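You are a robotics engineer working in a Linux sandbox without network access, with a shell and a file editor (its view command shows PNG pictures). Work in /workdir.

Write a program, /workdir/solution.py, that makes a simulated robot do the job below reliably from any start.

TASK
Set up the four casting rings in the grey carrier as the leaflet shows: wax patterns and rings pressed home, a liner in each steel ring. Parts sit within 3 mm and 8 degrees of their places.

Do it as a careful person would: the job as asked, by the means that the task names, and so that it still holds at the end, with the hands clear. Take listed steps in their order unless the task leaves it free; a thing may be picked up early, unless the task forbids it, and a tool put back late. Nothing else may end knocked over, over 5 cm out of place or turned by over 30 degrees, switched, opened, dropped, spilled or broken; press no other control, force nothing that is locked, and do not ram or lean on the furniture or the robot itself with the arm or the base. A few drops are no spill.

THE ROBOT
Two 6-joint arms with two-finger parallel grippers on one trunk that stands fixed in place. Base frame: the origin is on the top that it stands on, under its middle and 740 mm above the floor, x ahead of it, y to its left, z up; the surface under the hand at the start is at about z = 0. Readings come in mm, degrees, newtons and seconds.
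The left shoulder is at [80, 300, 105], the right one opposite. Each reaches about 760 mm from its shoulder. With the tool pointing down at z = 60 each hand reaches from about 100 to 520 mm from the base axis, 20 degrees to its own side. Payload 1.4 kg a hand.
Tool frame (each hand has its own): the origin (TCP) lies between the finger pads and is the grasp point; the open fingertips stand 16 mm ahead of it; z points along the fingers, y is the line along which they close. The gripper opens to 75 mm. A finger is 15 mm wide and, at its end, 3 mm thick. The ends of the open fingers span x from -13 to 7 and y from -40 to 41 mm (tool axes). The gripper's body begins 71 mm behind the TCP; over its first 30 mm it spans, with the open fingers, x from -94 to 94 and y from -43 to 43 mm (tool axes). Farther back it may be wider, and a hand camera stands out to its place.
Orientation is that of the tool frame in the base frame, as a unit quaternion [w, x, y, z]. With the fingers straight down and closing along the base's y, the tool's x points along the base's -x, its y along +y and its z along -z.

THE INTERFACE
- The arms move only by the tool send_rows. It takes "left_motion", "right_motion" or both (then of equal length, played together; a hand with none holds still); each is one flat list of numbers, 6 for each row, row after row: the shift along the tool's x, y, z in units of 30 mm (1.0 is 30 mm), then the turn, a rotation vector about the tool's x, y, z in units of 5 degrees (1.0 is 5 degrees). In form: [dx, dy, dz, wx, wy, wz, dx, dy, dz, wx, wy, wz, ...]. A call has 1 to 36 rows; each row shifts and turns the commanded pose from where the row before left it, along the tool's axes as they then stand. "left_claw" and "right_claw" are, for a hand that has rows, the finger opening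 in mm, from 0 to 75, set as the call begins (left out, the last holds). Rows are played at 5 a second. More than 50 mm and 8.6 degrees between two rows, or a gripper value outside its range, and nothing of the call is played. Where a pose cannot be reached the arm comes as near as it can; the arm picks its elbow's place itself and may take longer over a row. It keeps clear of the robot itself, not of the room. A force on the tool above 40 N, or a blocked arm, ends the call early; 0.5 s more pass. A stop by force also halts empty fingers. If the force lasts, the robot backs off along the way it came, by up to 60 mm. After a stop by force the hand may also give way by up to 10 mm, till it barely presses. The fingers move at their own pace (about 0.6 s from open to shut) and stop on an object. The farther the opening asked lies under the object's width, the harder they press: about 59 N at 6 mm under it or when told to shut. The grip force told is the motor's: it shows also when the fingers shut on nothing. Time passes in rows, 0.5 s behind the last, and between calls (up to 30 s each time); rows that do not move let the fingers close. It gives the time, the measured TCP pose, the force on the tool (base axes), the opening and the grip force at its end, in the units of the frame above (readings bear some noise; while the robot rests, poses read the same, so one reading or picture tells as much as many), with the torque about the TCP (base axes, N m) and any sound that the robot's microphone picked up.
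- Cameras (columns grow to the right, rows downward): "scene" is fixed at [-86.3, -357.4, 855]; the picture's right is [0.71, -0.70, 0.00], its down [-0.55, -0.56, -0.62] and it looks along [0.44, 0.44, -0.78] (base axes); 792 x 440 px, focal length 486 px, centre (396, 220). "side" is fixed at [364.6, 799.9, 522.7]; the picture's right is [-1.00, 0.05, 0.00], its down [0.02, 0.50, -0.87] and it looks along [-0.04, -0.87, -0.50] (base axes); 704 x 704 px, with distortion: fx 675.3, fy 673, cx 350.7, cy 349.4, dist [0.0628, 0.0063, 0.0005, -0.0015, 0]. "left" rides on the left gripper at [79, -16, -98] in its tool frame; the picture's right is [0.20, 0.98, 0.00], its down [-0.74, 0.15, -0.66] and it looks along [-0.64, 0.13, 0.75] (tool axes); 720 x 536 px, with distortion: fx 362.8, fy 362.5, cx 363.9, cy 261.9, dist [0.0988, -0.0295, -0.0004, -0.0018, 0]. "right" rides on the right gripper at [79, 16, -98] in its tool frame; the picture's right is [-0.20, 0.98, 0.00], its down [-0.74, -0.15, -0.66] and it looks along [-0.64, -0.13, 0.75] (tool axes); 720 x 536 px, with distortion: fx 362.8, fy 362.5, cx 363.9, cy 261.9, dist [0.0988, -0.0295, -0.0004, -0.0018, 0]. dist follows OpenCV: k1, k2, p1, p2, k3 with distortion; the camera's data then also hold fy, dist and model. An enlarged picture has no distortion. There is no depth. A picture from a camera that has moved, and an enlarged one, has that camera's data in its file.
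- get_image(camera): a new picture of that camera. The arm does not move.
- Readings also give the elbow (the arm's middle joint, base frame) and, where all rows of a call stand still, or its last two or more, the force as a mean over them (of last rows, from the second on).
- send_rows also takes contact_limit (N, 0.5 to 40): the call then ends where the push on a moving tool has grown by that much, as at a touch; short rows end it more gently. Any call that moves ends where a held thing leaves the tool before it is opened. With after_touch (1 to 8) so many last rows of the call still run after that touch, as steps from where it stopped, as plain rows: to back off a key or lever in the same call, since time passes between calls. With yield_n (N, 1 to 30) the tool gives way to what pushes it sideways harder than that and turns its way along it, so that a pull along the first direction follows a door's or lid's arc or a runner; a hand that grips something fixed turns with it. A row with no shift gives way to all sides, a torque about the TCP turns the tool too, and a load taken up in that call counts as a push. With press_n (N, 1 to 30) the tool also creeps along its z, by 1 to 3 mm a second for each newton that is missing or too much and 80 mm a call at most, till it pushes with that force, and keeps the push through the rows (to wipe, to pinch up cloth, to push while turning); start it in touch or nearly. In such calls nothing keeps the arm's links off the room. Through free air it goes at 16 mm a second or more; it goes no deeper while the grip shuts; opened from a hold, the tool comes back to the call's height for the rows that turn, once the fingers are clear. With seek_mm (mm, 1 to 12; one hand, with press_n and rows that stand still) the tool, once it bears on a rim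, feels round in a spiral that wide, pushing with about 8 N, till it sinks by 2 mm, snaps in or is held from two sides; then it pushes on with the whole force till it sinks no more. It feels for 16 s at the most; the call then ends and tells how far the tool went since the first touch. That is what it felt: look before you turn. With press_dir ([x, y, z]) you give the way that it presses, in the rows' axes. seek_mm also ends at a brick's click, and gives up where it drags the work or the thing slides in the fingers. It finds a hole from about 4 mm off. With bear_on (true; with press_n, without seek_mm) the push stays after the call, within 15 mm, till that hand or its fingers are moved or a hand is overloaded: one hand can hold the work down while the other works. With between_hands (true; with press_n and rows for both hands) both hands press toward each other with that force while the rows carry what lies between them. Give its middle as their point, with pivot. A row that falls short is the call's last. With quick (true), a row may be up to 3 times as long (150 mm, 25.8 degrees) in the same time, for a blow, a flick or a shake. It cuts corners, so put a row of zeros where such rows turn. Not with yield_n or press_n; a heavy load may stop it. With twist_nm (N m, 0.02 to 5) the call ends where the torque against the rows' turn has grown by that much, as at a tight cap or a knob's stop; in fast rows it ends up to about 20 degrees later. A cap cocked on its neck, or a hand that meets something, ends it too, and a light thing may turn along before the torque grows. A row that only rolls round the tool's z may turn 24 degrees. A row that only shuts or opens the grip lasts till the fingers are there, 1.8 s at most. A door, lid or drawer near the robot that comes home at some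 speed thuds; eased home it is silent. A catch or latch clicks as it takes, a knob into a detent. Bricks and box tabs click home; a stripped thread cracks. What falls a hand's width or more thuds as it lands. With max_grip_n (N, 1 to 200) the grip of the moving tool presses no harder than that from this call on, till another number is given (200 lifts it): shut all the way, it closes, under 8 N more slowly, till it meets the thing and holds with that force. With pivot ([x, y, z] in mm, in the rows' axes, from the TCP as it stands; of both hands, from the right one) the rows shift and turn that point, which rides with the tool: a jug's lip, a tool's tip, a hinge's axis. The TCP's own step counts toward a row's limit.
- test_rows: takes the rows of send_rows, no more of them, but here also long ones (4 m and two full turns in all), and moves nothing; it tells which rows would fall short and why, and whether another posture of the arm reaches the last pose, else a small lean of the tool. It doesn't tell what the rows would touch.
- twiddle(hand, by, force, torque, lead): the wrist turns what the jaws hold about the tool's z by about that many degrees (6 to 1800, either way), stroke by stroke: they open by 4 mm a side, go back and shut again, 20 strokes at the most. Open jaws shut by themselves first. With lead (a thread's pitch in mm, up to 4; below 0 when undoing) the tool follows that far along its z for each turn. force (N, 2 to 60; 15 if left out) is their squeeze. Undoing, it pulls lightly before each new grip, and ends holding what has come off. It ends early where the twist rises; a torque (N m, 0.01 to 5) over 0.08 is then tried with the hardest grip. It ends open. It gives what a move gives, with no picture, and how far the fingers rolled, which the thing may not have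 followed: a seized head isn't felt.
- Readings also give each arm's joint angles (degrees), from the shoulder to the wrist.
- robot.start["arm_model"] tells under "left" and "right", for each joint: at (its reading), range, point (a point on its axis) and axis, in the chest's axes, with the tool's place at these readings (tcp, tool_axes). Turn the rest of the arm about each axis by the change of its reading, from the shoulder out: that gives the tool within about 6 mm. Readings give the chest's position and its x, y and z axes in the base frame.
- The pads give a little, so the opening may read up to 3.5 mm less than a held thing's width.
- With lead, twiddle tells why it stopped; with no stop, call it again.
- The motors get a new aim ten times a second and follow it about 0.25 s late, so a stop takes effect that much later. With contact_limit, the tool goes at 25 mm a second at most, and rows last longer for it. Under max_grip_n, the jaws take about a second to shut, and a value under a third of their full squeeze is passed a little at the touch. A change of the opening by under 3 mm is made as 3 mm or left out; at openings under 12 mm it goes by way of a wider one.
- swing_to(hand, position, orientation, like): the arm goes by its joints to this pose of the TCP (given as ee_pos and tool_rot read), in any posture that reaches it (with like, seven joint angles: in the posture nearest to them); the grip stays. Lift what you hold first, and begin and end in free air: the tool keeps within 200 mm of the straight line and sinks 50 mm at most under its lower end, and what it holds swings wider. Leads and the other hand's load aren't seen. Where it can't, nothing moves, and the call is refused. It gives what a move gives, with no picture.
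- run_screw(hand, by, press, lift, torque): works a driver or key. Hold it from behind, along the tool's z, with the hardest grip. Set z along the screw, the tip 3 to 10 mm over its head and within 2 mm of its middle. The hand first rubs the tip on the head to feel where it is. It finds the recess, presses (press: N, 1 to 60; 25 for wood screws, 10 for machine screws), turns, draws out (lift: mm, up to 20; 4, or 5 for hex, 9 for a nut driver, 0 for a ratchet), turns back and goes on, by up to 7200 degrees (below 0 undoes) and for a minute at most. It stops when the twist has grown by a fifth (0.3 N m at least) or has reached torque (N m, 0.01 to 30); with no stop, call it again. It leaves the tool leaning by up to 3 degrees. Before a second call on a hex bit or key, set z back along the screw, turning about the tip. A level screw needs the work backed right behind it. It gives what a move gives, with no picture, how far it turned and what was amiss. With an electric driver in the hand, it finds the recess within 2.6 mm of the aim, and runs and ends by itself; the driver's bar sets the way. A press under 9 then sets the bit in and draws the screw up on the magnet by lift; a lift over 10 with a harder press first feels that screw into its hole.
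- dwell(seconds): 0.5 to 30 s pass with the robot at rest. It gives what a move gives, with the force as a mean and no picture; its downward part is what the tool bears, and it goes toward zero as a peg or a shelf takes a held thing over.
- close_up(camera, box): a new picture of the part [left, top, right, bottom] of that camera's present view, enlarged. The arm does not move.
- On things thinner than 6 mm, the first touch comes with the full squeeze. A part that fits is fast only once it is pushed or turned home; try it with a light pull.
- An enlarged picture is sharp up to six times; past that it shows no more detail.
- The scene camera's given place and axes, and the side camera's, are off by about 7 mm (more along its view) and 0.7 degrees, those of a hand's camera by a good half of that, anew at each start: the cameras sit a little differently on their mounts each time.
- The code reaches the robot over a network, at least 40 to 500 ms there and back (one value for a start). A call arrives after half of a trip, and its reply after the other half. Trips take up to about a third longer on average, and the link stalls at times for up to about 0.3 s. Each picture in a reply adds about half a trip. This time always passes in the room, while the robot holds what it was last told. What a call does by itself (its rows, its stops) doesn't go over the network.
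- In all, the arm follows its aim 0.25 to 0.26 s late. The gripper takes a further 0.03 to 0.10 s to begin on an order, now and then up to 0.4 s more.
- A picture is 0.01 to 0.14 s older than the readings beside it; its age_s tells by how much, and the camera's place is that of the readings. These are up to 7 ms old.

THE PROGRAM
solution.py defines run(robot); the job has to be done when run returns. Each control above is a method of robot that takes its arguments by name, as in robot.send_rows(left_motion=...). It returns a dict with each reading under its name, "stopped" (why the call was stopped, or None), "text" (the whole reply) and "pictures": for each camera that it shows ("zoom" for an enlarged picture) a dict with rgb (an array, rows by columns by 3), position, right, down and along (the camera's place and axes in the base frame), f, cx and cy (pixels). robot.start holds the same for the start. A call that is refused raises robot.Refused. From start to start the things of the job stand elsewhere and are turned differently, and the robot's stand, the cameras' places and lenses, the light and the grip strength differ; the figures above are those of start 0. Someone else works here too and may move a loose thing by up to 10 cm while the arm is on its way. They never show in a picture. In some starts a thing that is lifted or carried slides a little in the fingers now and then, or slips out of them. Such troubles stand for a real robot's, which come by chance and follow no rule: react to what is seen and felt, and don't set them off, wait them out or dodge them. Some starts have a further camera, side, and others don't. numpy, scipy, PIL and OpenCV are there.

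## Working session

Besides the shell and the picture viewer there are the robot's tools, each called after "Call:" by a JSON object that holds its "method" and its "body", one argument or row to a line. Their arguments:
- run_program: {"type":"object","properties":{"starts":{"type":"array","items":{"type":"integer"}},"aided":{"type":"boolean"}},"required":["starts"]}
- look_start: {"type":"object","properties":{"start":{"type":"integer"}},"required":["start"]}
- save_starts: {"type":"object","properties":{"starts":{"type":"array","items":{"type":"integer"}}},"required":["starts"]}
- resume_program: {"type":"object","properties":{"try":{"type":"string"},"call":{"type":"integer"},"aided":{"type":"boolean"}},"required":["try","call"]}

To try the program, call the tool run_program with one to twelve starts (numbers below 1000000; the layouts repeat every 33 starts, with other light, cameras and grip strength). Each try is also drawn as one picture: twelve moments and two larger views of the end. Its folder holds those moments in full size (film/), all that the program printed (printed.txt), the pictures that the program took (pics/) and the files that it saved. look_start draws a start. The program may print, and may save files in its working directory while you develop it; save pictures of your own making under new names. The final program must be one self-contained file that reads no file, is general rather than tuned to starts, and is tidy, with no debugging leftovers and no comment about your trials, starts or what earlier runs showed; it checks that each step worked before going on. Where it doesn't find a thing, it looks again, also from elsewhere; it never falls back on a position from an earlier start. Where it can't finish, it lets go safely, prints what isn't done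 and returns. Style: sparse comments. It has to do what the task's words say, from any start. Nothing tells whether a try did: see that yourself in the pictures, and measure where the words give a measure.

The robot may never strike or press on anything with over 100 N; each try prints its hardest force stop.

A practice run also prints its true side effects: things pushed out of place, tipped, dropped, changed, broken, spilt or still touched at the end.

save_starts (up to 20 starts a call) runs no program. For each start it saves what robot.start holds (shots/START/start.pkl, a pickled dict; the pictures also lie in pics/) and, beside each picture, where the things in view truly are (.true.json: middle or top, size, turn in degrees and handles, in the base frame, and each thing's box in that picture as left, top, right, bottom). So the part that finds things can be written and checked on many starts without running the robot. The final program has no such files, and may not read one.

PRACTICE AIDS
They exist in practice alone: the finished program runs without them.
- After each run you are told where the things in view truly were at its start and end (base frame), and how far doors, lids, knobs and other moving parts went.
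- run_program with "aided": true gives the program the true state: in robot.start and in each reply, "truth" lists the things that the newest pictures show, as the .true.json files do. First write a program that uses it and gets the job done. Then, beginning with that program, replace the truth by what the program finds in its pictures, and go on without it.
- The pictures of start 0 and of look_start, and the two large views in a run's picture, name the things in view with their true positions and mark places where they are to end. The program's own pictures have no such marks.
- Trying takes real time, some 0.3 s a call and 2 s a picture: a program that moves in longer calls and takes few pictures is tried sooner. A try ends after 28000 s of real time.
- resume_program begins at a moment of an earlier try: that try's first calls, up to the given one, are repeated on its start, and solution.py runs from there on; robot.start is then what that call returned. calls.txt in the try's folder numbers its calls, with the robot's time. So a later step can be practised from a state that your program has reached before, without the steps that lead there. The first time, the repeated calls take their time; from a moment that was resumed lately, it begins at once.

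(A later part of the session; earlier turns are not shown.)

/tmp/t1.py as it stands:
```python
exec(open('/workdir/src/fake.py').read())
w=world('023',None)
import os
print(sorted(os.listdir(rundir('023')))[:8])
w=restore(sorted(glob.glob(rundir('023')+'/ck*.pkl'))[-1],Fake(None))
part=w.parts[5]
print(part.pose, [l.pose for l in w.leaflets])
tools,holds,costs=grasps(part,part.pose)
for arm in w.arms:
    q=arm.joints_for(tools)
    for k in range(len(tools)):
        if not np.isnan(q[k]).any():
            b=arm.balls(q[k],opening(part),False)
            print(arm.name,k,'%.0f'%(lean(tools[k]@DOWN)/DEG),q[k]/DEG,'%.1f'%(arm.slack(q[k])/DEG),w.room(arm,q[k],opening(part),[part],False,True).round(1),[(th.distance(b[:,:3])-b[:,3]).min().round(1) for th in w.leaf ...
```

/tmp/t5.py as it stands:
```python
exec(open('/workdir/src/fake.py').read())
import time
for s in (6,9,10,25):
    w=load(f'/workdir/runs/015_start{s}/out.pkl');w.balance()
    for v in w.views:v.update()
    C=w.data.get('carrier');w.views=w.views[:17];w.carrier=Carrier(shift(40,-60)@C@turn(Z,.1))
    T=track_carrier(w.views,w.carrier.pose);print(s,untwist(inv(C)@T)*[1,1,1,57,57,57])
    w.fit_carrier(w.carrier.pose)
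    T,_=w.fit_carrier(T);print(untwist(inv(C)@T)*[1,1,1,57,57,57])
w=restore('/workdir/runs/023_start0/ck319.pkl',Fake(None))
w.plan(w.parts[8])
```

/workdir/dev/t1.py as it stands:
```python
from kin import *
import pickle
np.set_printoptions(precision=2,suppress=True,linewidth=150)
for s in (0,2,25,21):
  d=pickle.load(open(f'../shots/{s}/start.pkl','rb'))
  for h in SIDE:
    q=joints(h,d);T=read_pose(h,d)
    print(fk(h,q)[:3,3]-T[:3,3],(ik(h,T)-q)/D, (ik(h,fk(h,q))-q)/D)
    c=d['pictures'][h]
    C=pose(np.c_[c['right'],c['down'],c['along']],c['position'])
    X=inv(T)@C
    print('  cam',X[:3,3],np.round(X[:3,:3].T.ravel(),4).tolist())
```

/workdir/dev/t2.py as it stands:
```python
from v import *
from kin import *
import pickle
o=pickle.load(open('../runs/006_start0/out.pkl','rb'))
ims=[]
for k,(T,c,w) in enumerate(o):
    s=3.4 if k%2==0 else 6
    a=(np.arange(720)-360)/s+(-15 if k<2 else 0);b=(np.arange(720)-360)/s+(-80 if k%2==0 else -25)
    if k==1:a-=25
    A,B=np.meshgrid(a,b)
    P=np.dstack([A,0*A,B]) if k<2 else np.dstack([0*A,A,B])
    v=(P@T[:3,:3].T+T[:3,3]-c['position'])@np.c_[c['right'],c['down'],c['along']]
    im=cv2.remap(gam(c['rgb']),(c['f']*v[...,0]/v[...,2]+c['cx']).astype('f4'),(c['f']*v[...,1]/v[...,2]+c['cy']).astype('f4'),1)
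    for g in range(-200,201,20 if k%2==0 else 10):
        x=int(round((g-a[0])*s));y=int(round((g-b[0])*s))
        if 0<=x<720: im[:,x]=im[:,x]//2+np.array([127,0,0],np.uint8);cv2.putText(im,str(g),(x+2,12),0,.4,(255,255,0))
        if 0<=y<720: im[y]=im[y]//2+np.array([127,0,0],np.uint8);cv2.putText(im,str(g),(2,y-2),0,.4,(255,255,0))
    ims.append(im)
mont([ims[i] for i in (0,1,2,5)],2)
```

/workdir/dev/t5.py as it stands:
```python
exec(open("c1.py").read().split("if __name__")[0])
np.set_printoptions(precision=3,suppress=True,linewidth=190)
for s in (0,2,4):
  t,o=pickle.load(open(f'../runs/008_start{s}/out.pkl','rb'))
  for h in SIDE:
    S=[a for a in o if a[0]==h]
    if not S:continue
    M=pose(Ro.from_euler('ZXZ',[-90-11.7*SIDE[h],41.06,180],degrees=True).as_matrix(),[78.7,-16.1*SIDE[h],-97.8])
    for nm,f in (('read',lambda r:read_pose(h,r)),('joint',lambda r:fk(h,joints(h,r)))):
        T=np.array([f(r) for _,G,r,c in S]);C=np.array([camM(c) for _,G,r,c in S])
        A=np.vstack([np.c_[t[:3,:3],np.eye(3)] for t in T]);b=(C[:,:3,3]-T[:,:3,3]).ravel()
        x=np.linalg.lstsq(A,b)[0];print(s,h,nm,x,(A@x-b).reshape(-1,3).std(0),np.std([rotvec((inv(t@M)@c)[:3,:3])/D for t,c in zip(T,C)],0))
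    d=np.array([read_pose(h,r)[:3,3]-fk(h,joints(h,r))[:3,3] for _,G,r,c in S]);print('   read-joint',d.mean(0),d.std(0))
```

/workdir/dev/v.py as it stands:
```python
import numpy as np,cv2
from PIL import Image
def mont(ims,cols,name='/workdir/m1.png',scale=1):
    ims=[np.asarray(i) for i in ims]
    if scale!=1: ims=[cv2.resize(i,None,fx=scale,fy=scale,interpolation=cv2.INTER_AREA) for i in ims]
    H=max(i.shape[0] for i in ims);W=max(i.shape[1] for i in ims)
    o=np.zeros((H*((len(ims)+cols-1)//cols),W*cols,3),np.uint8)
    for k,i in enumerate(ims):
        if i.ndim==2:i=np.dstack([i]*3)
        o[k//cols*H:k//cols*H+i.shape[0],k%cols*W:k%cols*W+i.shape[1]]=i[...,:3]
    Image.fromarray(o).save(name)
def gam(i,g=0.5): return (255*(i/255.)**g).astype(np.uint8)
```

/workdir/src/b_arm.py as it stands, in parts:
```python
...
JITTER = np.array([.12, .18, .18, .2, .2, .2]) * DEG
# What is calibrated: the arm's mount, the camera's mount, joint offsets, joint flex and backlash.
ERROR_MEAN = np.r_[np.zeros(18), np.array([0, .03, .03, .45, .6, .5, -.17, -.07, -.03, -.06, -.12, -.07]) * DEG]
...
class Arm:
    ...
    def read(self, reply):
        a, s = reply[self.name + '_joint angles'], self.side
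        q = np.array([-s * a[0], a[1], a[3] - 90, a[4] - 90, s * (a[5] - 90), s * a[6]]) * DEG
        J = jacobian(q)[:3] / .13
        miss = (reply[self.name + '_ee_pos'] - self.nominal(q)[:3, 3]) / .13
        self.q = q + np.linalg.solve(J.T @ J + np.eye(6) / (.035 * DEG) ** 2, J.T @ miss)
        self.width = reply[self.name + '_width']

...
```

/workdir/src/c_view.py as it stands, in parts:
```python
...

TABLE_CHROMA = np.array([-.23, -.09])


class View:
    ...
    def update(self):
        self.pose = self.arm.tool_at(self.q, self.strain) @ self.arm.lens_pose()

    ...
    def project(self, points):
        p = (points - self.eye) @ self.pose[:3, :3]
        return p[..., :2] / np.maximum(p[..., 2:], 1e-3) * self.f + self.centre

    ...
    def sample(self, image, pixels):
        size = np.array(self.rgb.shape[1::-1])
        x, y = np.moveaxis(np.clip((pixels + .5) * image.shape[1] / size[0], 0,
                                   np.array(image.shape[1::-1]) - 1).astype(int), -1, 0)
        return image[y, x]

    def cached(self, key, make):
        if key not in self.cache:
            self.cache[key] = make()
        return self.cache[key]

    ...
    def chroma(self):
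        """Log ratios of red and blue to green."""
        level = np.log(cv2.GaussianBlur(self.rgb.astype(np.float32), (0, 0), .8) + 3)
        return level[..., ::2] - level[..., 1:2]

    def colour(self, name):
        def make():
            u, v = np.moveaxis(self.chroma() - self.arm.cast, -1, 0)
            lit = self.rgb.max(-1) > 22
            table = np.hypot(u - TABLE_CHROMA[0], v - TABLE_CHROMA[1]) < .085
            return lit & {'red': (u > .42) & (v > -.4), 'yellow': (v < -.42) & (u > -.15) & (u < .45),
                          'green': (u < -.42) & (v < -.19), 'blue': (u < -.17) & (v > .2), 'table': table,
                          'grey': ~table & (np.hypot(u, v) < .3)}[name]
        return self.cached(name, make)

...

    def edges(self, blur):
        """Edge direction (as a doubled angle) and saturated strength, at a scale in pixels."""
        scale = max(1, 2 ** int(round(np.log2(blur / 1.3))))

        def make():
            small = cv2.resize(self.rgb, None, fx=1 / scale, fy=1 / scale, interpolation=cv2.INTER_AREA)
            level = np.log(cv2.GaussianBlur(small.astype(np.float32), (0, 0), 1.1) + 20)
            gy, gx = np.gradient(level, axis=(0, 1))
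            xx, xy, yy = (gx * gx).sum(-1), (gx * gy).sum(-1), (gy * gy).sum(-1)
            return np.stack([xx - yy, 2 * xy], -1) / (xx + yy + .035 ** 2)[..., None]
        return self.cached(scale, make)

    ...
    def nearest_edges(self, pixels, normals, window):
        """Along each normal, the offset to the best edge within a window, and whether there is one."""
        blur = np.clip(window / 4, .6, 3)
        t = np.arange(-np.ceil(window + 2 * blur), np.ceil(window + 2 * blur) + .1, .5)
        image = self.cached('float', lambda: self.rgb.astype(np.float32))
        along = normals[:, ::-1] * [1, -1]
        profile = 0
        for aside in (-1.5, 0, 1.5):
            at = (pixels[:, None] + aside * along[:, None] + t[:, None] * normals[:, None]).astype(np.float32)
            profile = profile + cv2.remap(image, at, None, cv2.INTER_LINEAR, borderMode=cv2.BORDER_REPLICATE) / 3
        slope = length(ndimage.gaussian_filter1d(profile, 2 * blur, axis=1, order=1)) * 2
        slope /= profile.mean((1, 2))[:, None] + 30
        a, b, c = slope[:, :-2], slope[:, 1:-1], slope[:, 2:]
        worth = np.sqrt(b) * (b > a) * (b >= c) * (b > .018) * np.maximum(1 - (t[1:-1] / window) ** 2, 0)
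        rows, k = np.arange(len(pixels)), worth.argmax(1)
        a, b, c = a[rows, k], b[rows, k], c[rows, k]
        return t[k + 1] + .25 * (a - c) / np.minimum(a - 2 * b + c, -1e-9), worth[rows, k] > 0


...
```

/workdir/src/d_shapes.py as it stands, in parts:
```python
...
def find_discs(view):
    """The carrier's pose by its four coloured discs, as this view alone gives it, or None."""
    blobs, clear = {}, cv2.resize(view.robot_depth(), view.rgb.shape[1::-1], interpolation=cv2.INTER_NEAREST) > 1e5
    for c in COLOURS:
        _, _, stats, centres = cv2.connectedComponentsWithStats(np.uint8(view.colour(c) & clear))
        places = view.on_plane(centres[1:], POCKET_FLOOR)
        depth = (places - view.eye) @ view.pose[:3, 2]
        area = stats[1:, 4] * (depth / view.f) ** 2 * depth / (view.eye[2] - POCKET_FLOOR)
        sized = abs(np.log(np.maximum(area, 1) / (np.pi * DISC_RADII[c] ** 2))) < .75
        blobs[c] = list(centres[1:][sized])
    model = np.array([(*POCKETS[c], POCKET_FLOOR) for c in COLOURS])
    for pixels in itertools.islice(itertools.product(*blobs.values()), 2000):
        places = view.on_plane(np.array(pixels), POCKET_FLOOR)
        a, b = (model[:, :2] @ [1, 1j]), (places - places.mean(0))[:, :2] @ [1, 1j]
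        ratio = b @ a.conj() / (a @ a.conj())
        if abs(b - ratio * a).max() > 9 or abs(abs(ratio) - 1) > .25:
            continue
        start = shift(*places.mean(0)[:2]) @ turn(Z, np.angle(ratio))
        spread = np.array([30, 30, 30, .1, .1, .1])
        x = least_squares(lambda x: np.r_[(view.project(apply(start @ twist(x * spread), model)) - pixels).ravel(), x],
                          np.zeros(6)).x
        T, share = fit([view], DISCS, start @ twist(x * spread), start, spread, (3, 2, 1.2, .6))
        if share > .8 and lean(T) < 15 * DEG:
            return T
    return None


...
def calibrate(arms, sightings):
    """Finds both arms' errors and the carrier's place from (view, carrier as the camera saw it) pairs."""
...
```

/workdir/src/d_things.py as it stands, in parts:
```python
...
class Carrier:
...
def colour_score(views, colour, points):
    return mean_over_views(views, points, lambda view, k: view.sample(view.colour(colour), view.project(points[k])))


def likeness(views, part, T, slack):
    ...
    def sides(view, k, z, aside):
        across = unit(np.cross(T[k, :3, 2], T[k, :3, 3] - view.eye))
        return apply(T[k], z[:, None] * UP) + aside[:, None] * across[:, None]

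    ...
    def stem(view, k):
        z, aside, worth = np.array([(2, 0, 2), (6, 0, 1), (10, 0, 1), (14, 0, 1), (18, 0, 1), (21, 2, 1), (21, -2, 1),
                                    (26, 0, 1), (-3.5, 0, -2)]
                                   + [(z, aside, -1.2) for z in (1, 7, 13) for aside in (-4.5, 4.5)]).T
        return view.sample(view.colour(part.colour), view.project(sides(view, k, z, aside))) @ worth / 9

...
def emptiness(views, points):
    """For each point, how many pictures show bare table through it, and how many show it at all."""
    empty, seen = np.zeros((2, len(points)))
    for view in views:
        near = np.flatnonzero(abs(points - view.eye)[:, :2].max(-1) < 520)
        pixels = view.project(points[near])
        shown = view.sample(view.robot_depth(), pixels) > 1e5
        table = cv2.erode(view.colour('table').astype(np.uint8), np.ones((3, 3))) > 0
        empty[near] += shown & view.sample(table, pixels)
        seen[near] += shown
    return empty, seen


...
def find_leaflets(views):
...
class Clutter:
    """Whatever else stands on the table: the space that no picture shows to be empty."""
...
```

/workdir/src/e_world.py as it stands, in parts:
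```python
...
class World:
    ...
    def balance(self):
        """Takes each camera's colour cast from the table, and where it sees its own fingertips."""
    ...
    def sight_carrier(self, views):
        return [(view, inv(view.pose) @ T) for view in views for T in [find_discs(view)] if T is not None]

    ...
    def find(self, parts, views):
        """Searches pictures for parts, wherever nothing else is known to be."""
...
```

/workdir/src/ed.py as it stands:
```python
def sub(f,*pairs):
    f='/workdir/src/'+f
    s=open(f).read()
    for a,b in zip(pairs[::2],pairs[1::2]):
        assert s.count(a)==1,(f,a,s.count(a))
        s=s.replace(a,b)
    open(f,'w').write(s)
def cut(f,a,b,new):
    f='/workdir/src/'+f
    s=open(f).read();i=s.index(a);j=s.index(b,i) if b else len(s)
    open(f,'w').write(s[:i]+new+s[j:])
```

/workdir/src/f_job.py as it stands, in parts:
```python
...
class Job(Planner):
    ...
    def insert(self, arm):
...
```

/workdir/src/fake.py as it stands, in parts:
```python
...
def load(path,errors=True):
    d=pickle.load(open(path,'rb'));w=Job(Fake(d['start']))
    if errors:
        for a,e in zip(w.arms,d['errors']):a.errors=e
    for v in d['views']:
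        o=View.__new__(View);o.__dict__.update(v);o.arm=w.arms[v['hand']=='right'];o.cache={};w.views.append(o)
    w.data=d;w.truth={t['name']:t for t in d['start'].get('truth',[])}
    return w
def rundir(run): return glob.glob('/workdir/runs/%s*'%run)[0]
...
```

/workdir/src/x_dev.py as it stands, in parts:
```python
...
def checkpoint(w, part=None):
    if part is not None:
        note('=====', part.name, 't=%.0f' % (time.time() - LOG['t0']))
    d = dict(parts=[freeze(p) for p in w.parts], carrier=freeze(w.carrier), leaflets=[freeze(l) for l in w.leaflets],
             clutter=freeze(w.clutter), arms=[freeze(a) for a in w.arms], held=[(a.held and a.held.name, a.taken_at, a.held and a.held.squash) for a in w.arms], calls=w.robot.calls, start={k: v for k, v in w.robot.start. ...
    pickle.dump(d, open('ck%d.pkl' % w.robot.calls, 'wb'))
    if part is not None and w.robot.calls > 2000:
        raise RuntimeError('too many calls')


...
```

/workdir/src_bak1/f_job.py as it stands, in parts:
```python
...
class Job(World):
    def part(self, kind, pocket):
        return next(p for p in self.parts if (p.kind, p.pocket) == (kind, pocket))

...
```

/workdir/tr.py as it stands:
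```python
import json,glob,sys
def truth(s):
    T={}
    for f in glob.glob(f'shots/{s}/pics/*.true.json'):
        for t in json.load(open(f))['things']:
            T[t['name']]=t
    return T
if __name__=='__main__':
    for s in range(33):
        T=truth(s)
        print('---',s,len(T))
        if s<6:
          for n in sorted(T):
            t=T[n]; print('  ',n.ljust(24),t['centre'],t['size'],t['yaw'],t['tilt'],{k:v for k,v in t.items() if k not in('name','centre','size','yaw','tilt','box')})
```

View /workdir/m2.png

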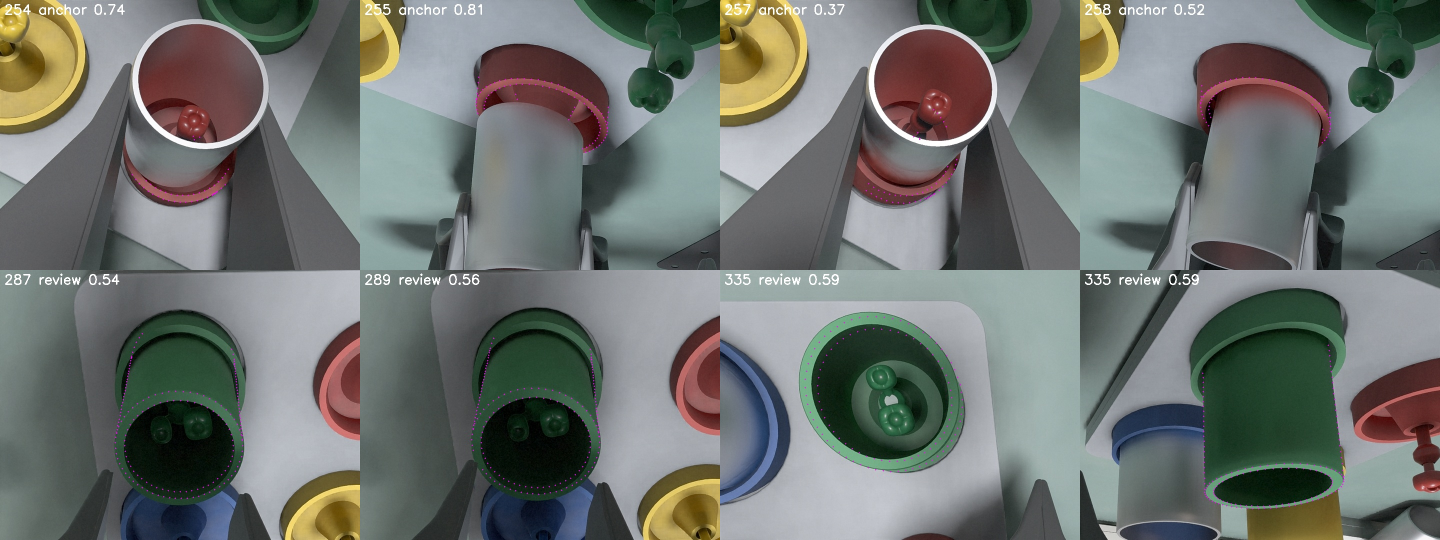

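View /workdir/m1.png

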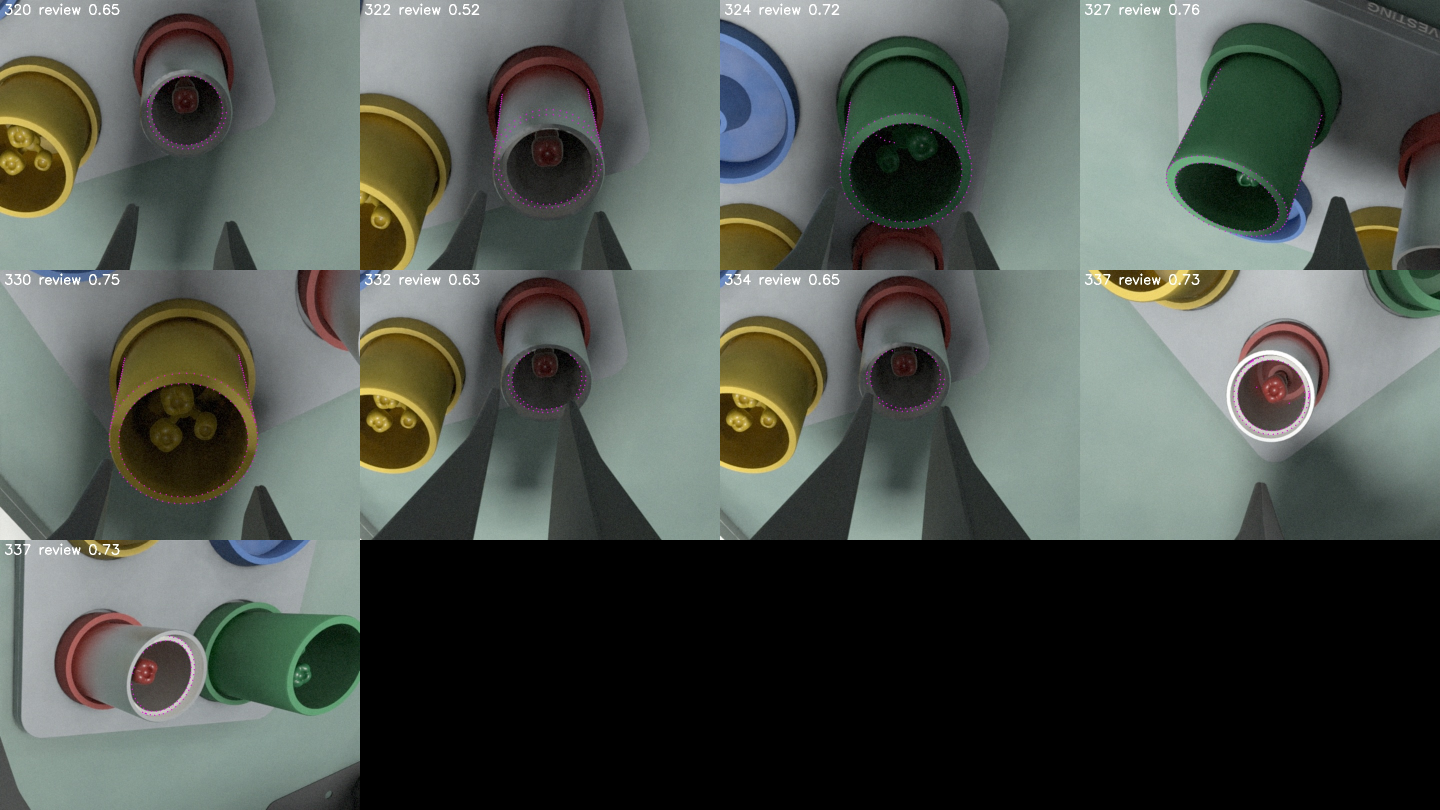

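```bash
cd /workdir; sed -n '/^\[46[0-9]\]/,/^\[50[5-9]\]/p' runs/033_start34/log.txt | cut -c1-110 | tail -32;  sed -n '/^\[725\]/,/^\[758\]/p' runs/033_start34/log.txt | cut -c1-110; grep -B6 -A3 'left the tool' runs/033_start34/log.txt | cut -c1-220; cat t5.py; ls pics | head -30
```

```text
[460] #65 anchor share 0.84 [-2.2 -0.3 -0.8]
[461] #66 anchor share 0.86 [-2.2  0.1  0.2]
[461] #67 held share 0.58 [ 1.3 -0.2  0.4 -0.1 -0.3 -0.1]
[461] off hover [-1.7 -1.4 -1.2 -1.   0.7 -0. ]
[468] #68 anchor share 0.85 [-2.4 -0.2 -0.8]
[469] #69 anchor share 0.86 [-2.2  0.2  0.3]
[469] #70 held share 0.56 [-0.6 -0.1 -0.2 -0.3 -0.  -0.2]
[469] off hover [ 0.4 -0.9 -0.  -0.4 -2.2 -0. ]
[475] #71 anchor share 0.85 [-3.   0.2 -0.4]
[476] #72 anchor share 0.86 [-2.2  0.2  0.4]
[476] #73 held share 0.50 [-0.3  0.1 -0.1 -0.2  0.3 -0.1]
[476] off hover [ 0.3 -0.5 -0.7  0.2 -0.8 -0. ]
[479] lowered 1.94 [-1.6  2.  -4.9]
[480] #74 anchor share 0.83 [-1.9 -0.3 -1.1]
[481] #75 anchor share 0.84 [-2.2  0.5  0.4]
[481] #76 held share 0.50 [-0.4 -0.2 -0.1  1.2 -1.4  1.3]
[481] seen at [-2.1  0.9 -4.5] 1.9
[489] #77 anchor share 0.84 [-0.7  0.3 -0.1]
[489] #78 review share 0.52 [-0.4  0.1 -0.2] 1.68 [51.8 50.7 50.9]
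[493] touch 0.7 [-0.2 -0.1  1.2]
[494]    force [-0.1 -1.8  6.8] [1.2 0.1 1. ]
[496]    force [ 0.6  0.  13.8] [ 1.3  2.4 -0.8]
[498]    force [ 0.7 -0.8 23.6] [ 0.4  1.8 -0.1]
[500]    force [ 0.5  0.  28.9] [ 0.1  4.  -2.9]
[503] SETBACK red wax pattern it did not go home
[505] ===== green wax pattern t=969
[725] ===== red wax pattern t=1299
[730] #121 anchor share 0.42 [-1.1  1.4 -1.4]
[733] #122 anchor share 0.79 [-2.2 -0.2 -0.2]
[733] #123 review share 0.49 [-0.3 -0.2  1.3] 3.0 [38.4 49.5 20. ]
[736] #124 anchor share 0.79 [-1.7 -0.9 -0.2]
[739] !! send_rows None ['heard: snap']
[746] touch -0.63 [ 0.2 -0.8 -0.1]
[747]    force [-0.8  0.1  8.4] [ 3.3  3.5 -0. ]
[749]    force [-0.7 -0.9 18.5] [3.4 3.4 0.7]
[751]    force [-1.3  1.1 24.6] [ 3.1  3.4 -0.3]
[753]    force [-0.3 -0.8 31.2] [ 2.2  5.4 -4.2]
[756] SETBACK red wax pattern it did not go home
[758] ===== green wax pattern t=1342
[208] plan green sprue base worth 17.0 left tilt 15 roll 0 False 9 0
[211] #17 pregrasp share 0.90
[216] grasp miss True [ 0.4  0.8  0.7 -0.2  0.1  0.5] -0.56
[218] width 45.8 49.0
[221] #18 held share 0.87 [-0.4  0.4  0.6  0.1 -0.1  1.1]
[221] fitting 15.0 tilt 15
[223] !! send_rows stopped in row 29 (left hand): the held thing left the tool; the commanded pose is now the measured one []
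[223] short ["left joints allow a turn about the tool's z of: [200.0, -40.0]", 'stopped in row 29 (left hand): the held thing left the tool; the commanded pose is now the measured one'] [-56.8  23.5   4.1 -21.  -13.6  69
[225] SETBACK green sprue base stopped in row 29 (left hand): the held thing left the tool; the commanded pose is now the measured one
[227] ===== yellow sprue base t=564
[235] #19 inspect share 0.91 [362.6 320.   11.5] 0.27
[235] plan yellow sprue base worth 20.0 left tilt 0 roll 0 False 9 0
--
[535] #81 inspect share 0.57 [ 227.2 -103.8    6.1] 88.18
[535] plan green wax pattern worth 20.0 right tilt 30 roll 0 False 9 0
[538] #82 pregrasp share 0.58
[543] grasp miss True [ 0.6 -0.6 -0.3 -0.6 -0.4 -0.8] -0.02
[545] width 19.2 19.55
[547] fitting 15.0 tilt 57
[549] !! send_rows stopped in row 10 (right hand): the held thing left the tool; the commanded pose is now the measured one []
[549] short ["right joints allow a turn about the tool's z of: [10.0, -240.0]", 'stopped in row 10 (right hand): the held thing left the tool; the commanded pose is now the measured one'] [  48.7   -5.8   24.4  -21.6   1
[551] SETBACK green wax pattern stopped in row 10 (right hand): the held thing left the tool; the commanded pose is now the measured one
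[553] ===== yellow wax pattern t=1037
[559] #83 inspect share 0.53 [214.3 178.9   5.7] 77.79
[559] plan yellow wax pattern worth 15.0 left tilt 15 roll 0 True 9 0
exec(open('/workdir/src/fake.py').read())
import re, multiprocessing as mp
cv2.setNumThreads(1)
def scores(V,p,T,S):
    out=[]
    sh=p.shape
    T2,share=fit(V,sh,T,shift(*T[:3,3]),[1e-3]*3+[1e-5]*3,[.4],1.,S)
    A=[]
    for v in V:
        pts,tan=visible_outline(v,sh,T,1.,S)
        if len(pts): A.append(v.agreement(apply(T,pts),tan@T[:3,:3].T,.25,sh.colour))
    a=np.concatenate(A) if A else np.zeros(1)
    return [share,a.sum()/(len(a)+12),(a>.15).sum()/(len(a)+12),(a>.3).sum()/(len(a)+12),len(a)]
def one(arg):
    run,n,tag=arg
    w=W[run];V,p,T,S=shot(w,run,n)
    if getattr(p,'squash',None) is not None:T=T@p.squash
    if tag=='anchor':
        V[0].pose=V[0].pose.copy()
    r=np.random.default_rng(n)
    good=scores(V,p,T,S);bad=[]
    for k in range(2):
        d=r.normal(size=2);d*=r.uniform(7,12)/length(d)
        T0=nudged(T,np.r_[d,r.normal()*2,r.normal(size=3)*.1],shift(*T[:3,3]))
        P,_=search(V,p.shape,T0,shift(*T[:3,3]),[.7,.7,1.5,.04,.04,.01],S,1.3)
        bad.append(scores(V,p,P,S)+[length(P[:3,3]-T[:3,3])])
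    return run,n,tag,getattr(p,'kind','carrier'),p.name,good,bad
jobs=[];W={}
for run in ('027_start0','027_start1','028_start0'):
    W[run]=world(run)
    for m in re.finditer(r'#(\d+) (\w+) share',open(rundir(run)+'/log.txt').read()):
        n=int(m[1])
        if m[2] in('review','inspect','pregrasp') or n%4==0 and n<300: jobs.append((run,n,m[2]))
print(len(jobs))
with mp.Pool(4) as P: R=P.map(one,jobs,4)
pickle.dump(R,open('t5.pkl','wb'))
```

```bash
cd /workdir; grep -H -E 'SETBACK.*(left the tool|slipped|moved|not where)' runs/0[0-2]*/log.txt runs/03[0-2]*/log.txt | cut -c1-150; for d in runs/*; do [ -f $d/log.txt ] && echo -n "$(basename $d):$(grep -c 'width' $d/log.txt) "; done; ls shots/0/pics start0/pics
```

```text
runs/027_start1/log.txt:[668] SETBACK blue wax pattern it has moved
runs/028_start0/log.txt:[1036] SETBACK green silicone ring stopped in row 6 (right hand): the held thing left the tool; the commanded pose is now the 
runs/028_start0/log.txt:[1402] SETBACK large ring liner it is not where it was
runs/028_start0/log.txt:[1480] SETBACK large ring liner stopped in row 5 (right hand): the held thing left the tool; the commanded pose is now the mea
016_start0:1 017_start0:1 018_start0:0 019_start0:4 020_start0:1 021_start0:1 022_start0:1 023_start0:1 024_start0:8 025_start0:2 026_start0:0 027_start0:18 027_start1:23 028_start0:18 029_start0:1 030_start0:1 031_start0:1 032_start0:1 033_start34:17 033_start35:14 033_start43:22 033_start58:19 shots/0/pics:
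000_left.json
000_left.png
000_left.true.json
000_right.json
000_right.png
000_right.true.json
000_scene.json
000_scene.png
000_scene.true.json
000_side.json
000_side.png
000_side.true.json

start0/pics:
000_left.json
000_left.png
000_right.json
000_right.png
000_scene.json
000_scene.png
000_side.json
000_side.png
```

```bash
cd /workdir; grep -B7 'left the tool' runs/028_start0/log.txt | cut -c1-110 | grep -v short; python3 - <<'E'
import cv2,glob
# a leaflet view from the survey pictures
fs=sorted(glob.glob('runs/033_start35/pics/*zoom*.png'))[:12]
print(fs[:3])
import sys;sys.path.insert(0,'dev')
from v import mont
mont([cv2.imread(f)[...,::-1] for f in fs],4,scale=.5)
E
ls -la m1.png pics 2>/dev/null | head; find . -iname '*leaf*' | head
```

```text
[1010] #152 review share 0.49 [-1.2  0.6 -2.5] 7.11
[1013] #153 anchor share 0.84 [ 0.5 -1.3 -0.4]
[1026] touch 2.36 [-4.   2.1  2.9]
[1027]    force [-4.2 -3.5  7. ] [-11.1  -2.9   1.4]
[1029]    force [-5.2 -2.5 13.6] [-14.6  -2.6  -1.9]
[1031]    force [-3.2  1.6 21.9] [-15.7  -2.3  -1.5]
[1033]    force [-1.6  2.9 26.7] [-17.8  -3.3  -7.1]
[1034] !! send_rows stopped in row 6 (right hand): the held thing left the tool; the commanded pose is now the
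[1036] SETBACK green silicone ring stopped in row 6 (right hand): the held thing left the tool; the commanded 
--
[1461] carrier [264.6  19. ] 0.79
[1461] found [('large ring liner', array([ 455. , -176.7,   23. ]))]
[1467] #280 inspect share 0.81 [ 455.2 -177.9   22.8] 89.98
[1467] plan large ring liner worth 20.0 right tilt 30 roll 0 False 9 0
[1470] #281 pregrasp share 0.94
[1474] grasp miss True [-0.1  0.2  0.  -0.   0.1  2.8] -0.01
[1476] width 44.8 45.4
[1478] !! send_rows stopped in row 5 (right hand): the held thing left the tool; the commanded pose is now the
[1480] SETBACK large ring liner stopped in row 5 (right hand): the held thing left the tool; the commanded pos
['runs/033_start35/pics/011_zoom.png', 'runs/033_start35/pics/014_zoom.png', 'runs/033_start35/pics/018_zoom.png']
-rw-r--r-- 1 agent agent 1642957 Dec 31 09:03 m1.png

pics:
total 8
drwxr-xr-x  2 agent agent 4096 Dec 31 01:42 .
drwxr-xr-x 12 agent agent 4096 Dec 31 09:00 ..
```

View /workdir/m1.png

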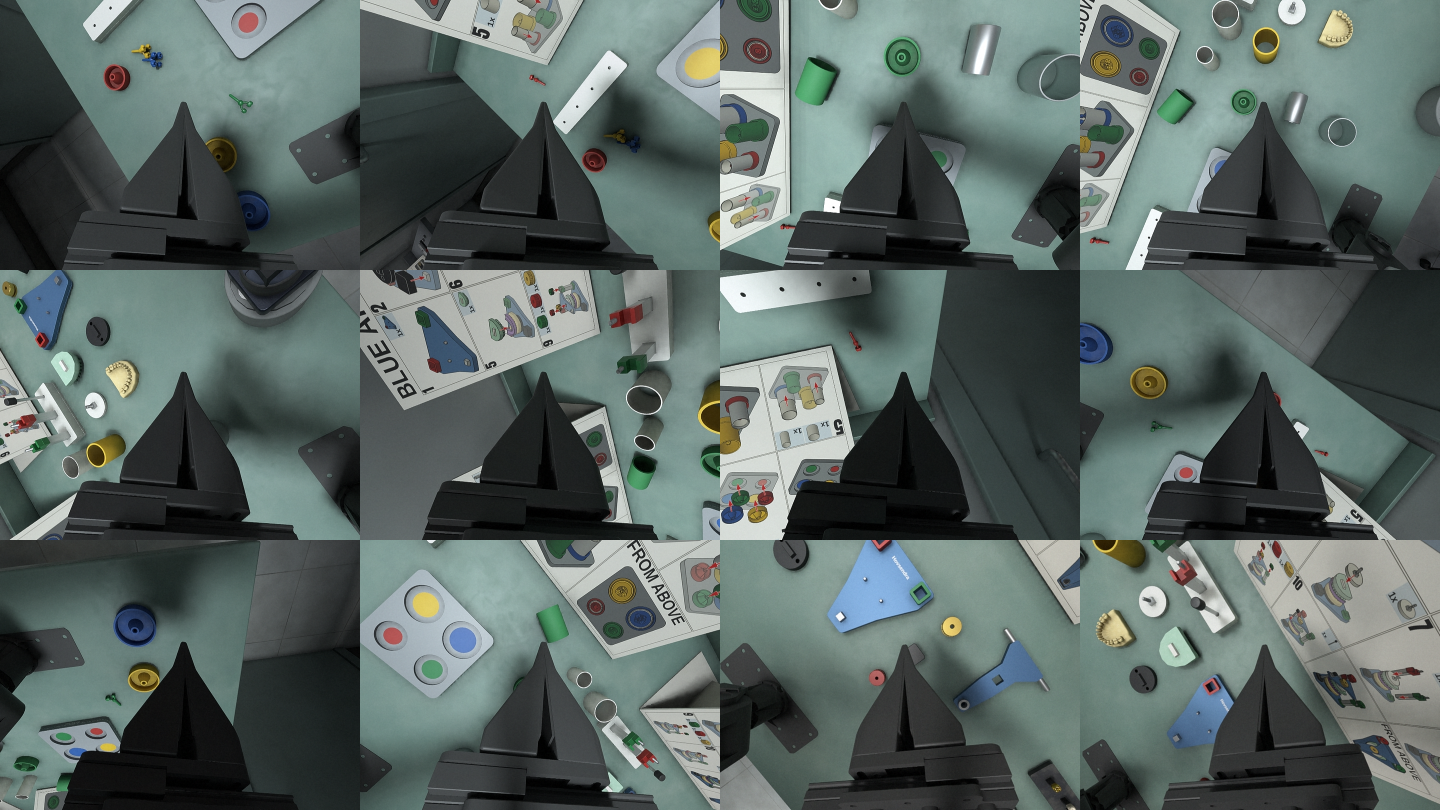

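```bash
cd /workdir; cp -r src src_bak4; ls -la runs/*/*.pkl | grep -v -E '/ck|/v[0-9]' | awk '{print $5,$9}' | tail -20; cat t1.py | head -30; cat t2.py | head -50; python3 -c "import threadpoolctl" ; python3 -c "import numpy;numpy.show_config()" | grep -i -E 'name|blas' | head -5; env | grep -i thread
```

```text
15874832 runs/005_start0/out.pkl
8924438 runs/006_start0/out.pkl
51538865 runs/008_start0/out.pkl
35140845 runs/008_start2/out.pkl
51538705 runs/008_start4/out.pkl
21030233 runs/011_start4/out.pkl
532624 runs/012_start13/out.pkl
532282 runs/012_start5/out.pkl
749841 runs/013_start5/out.pkl
44432841 runs/014_start0/out.pkl
32735812 runs/014_start10/out.pkl
31566104 runs/014_start25/out.pkl
44432841 runs/014_start7/out.pkl
79523753 runs/015_start10/out.pkl
85372281 runs/015_start25/out.pkl
104087661 runs/015_start6/out.pkl
108766465 runs/015_start9/out.pkl
1420447 runs/026_start0/probe.pkl
exec(open('/workdir/src/fake.py').read())
ims=[]
for run,n in [('027_start1',55),('027_start0',57),('027_start0',81),('027_start1',152),('027_start1',126),('027_start0',87),('027_start0',127),('027_start1',148),('027_start1',163)]:
    w=world(run);V,p,T,S=shot(w,run,n)
    for v in V:
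        c=apply(T,[0,0,27]);d=unit(v.eye-c);ax=T[:3,2];up=unit(ax-d*(ax@d));rt=np.cross(up,d)
        s=12;g=grid(np.arange(15,-15,-1/s),np.arange(-15,15,1/s))
        px=v.project(c+g[:,:1]*up+g[:,1:]*rt).reshape(30*s,30*s,2).astype(np.float32)
        im=gam(cv2.remap(v.rgb,px,None,cv2.INTER_CUBIC),.6).copy()
        for k in range(0,30*s,5*s):
            im[k,::3]=255;im[::3,k]=255
        cv2.putText(im,'%s %d %.0f'%(run[-1],n,np.arccos(ax@d)/DEG),(4,16),0,.55,(0,0,0),2)
        ims.append(im)
mont(ims,5,scale=.85)
exec(open('/workdir/src/fake.py').read())
import time
data=[]
def spin_scan(V,p,T,S=()):
    sp=np.arange(0,360,10)*DEG
    sc=[support(V,p.shape,T@turn(Z,s),1.,S) for s in sp]
    return T@turn(Z,sp[np.argmax(sc)]),sc
ims=[]
for run,n in [('027_start1',55),('027_start0',57),('027_start0',81),('027_start1',152),('027_start1',126),('027_start0',87),('027_start0',127),('027_start1',148),('027_start1',163)]:
    w=world(run);V,p,T,S=shot(w,run,n)
    t=time.time();T,sc=spin_scan(V,p,T)
    T,sh=fit(V,p.shape,T,shift(*apply(T,[0,0,18])),[2,2,2,.15,.15,.15],np.geomspace(2,.6,4),1.)
    print(run,n,p.name,sh,lean(T)/DEG,apply(T,[0,0,0]),np.round(sc,1)[::2],time.time()-t)
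    for v in V:
        c=apply(T,[0,0,27]);d=unit(v.eye-c);ax=T[:3,2];up=unit(ax-d*(ax@d));rt=np.cross(up,d)
        s=12;g=grid(np.arange(15,-15,-1/s),np.arange(-15,15,1/s))
        px=v.project(c+g[:,:1]*up+g[:,1:]*rt).reshape(30*s,30*s,2).astype(np.float32)
        im=gam(cv2.remap(v.rgb,px,None,cv2.INTER_CUBIC),.6).copy()
        P=apply(T,visible_outline(v,p.shape,T,1.)[0]);r=P-v.eye;P=v.eye+r*((c-v.eye)@d/(r@d))[:,None]
        for q in P: cv2.circle(im,(int(((q-c)@rt+15)*s),int((15-(q-c)@up)*s)),2,(0,0,0),-1)
        ims.append(im)
mont(ims,5,scale=.85)
      "name": "gcc",
      "name": "cython",
      "name": "gcc",
    "blas": {
      "name": "scipy-openblas",Traceback (most recent call last):
  File "<string>", line 1, in <module>
    import threadpoolctl
ModuleNotFoundError: No module named 'threadpoolctl'
numpy/__config__.py:155: UserWarning: Install `pyyaml` for better output
  warnings.warn("Install `pyyaml` for better output", stacklevel=1)
```

```bash
cd /workdir; cat > t10.py <<'E'
exec(open('/workdir/src/fake.py').read())
import time,resource
def rss(): return resource.getrusage(0).ru_maxrss//1024
from tr import truth
run=sys.argv[1]
d=pickle.load(open(rundir(run)+'/out.pkl','rb'));print(d.keys(),d['views'][0].keys(),len(d['views']),[len(e) for e in d['errors']])
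w=load(rundir(run)+'/out.pkl',False)
for v in w.views:v.update()
print(rss());t=time.process_time()
def tick(n):
    global t
    print(n,'%.1f s'%(time.process_time()-t),rss(),'MB');t=time.process_time()
w.balance();tick('balance')
s=w.sight_carrier(w.views);tick('sight')
c,m=calibrate(w.arms,s);tick('calibrate');print(len(m),np.percentile(m,80))
for v in w.views:v.update()
w.carrier=Carrier(c)
w.leaflets=find_leaflets(w.views);tick('leaflets')
w.clutter=Clutter(w.views);tick('clutter')
w.find(w.parts,w.views);tick('find')
T=truth(int(run.split('start')[1])%33)
for p in w.parts:print(p.name,None if p.pose is None else p.centre-T[p.name]['centre'])
E
OMP_NUM_THREADS=1 python3 t10.py 015_start25
```

```text
dict_keys(['views', 'start', 'errors', 'n', 'tags', 'carrier']) dict_keys(['hand', 'q', 'strain', 'width', 'others', 'rgb', 'f', 'centre', 'pose']) 71 [30, 30]
259
balance 2.0 s 338 MB
sight 8.9 s 561 MB
calibrate 1.9 s 561 MB
22 1.7677955758317423
leaflets 6.0 s 805 MB
clutter 4.8 s 805 MB
find 87.0 s 1323 MB
red sprue base [-15.68   3.4   -0.24]
green sprue base [-14.61   2.33   0.42]
yellow sprue base [-14.73   4.3    0.17]
blue sprue base [-15.89   2.89  -0.3 ]
red wax pattern [-16.     4.    -1.36]
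green wax pattern [-13.     6.    -1.36]
yellow wax pattern [-15.     4.    -0.25]
blue wax pattern [-123.   -949.    -10.74]
small steel ring [ 220.8  -598.68   -0.06]
green silicone ring [-11.08   1.72   0.34]
yellow silicone ring [-11.01   4.54   0.65]
large steel ring [-11.59   0.79   1.87]
small ring liner [-12.11   0.77   1.12]
large ring liner [-8.67  4.65  0.51]
```

```bash
cd /workdir; cat > e1.py <<'E'
import sys
sys.path.insert(0,'/workdir/src'); from ed import *
sub('c_view.py', '''TABLE_CHROMA = np.array([-.23, -.09])
''', '''TABLE_CHROMA = np.array([-.23, -.09])
HUES = {name: k + 1 for k, name in enumerate(('red', 'yellow', 'green', 'blue', 'table', 'grey'))}
''')
cut('c_view.py', '    def colour(self, name):', '    def edges(self, blur):', '''    def hues(self):
        def make():
            u, v = np.moveaxis(self.chroma() - self.arm.cast, -1, 0)
            tests = [(u > .42) & (v > -.4), (v < -.42) & (u > -.15) & (u < .45), (u < -.42) & (v < -.19), (u < -.17) & (v > .2),
                     np.hypot(u - TABLE_CHROMA[0], v - TABLE_CHROMA[1]) < .085, np.hypot(u, v) < .3]
            return np.uint8(np.select(tests, list(HUES.values())) * (self.rgb.max(-1) > 22))
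        return self.cached('hues', make)

    def colour(self, name):
        return np.uint8(self.hues() == HUES[name])

    def has_colour(self, name, points):
        return self.sample(self.hues(), self.project(points)) == HUES[name]

    def tint(self, colour, pixels):
        """How much an edge at each pixel counts for a thing of this colour, if one is given."""
        if colour is None:
            return np.ones(pixels.shape[:-1])
        return self.sample(self.cached(colour, lambda: cv2.dilate(self.colour(colour), np.ones((7, 7)))), pixels) * .5 + .5

''')
sub('c_view.py', "            return np.stack([xx - yy, 2 * xy], -1) / (xx + yy + .035 ** 2)[..., None]\n",
 "            return np.float16(np.stack([xx - yy, 2 * xy], -1) / (xx + yy + .035 ** 2)[..., None])\n",
 "        image = self.cached('float', lambda: self.rgb.astype(np.float32))\n", "        image = self.rgb.astype(np.float32)\n")
sub('d_shapes.py', "np.uint8(view.colour(c) & clear)", "view.colour(c) * clear")
sub('d_things.py', "view.sample(view.colour(colour), view.project(points[k])))", "view.has_colour(colour, points[k]))",
 "view.sample(view.colour(part.colour), view.project(sides(view, k, z, aside))) @ worth / 9", "view.has_colour(part.colour, sides(view, k, z, aside)) @ worth / 9",
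 "cv2.erode(view.colour('table').astype(np.uint8), np.ones((3, 3))) > 0", "cv2.erode(view.colour('table'), np.ones((3, 3))) > 0")
E
python3 e1.py; cat src/ed.py; cat > t11.py <<'E'
exec(open('/workdir/src/fake.py').read())
import time
for run in ('015_start25','015_start10','015_start6','015_start9'):
    w=load(rundir(run)+'/out.pkl',False)
    for v in w.views:v.update()
    w.balance();s=w.sight_carrier(w.views);c,m=calibrate(w.arms,s)
    for v in w.views:v.update()
    w.carrier=Carrier(c);w.leaflets=find_leaflets(w.views);w.clutter=Clutter(w.views)
    for v in w.views:v.cache={}
    w.views=w.views[:24]+w.views[-21:] if len(w.views)>45 else w.views
    w.data=None
    pickle.dump(w,open('/workdir/dev/w%s.pkl'%run.split('start')[1],'wb'));print(run,len(w.views),[v.arm.name[0] for v in w.views].count('l'))
E
OMP_NUM_THREADS=1 python3 t11.py
```

```text
def sub(f,*pairs):
    f='/workdir/src/'+f
    s=open(f).read()
    for a,b in zip(pairs[::2],pairs[1::2]):
        assert s.count(a)==1,(f,a,s.count(a))
        s=s.replace(a,b)
    open(f,'w').write(s)
def cut(f,a,b,new):
    f='/workdir/src/'+f
    s=open(f).read();i=s.index(a);j=s.index(b,i) if b else len(s)
    open(f,'w').write(s[:i]+new+s[j:])
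015_start25 45 33
015_start10 45 33
015_start6 45 24
015_start9 45 30
```

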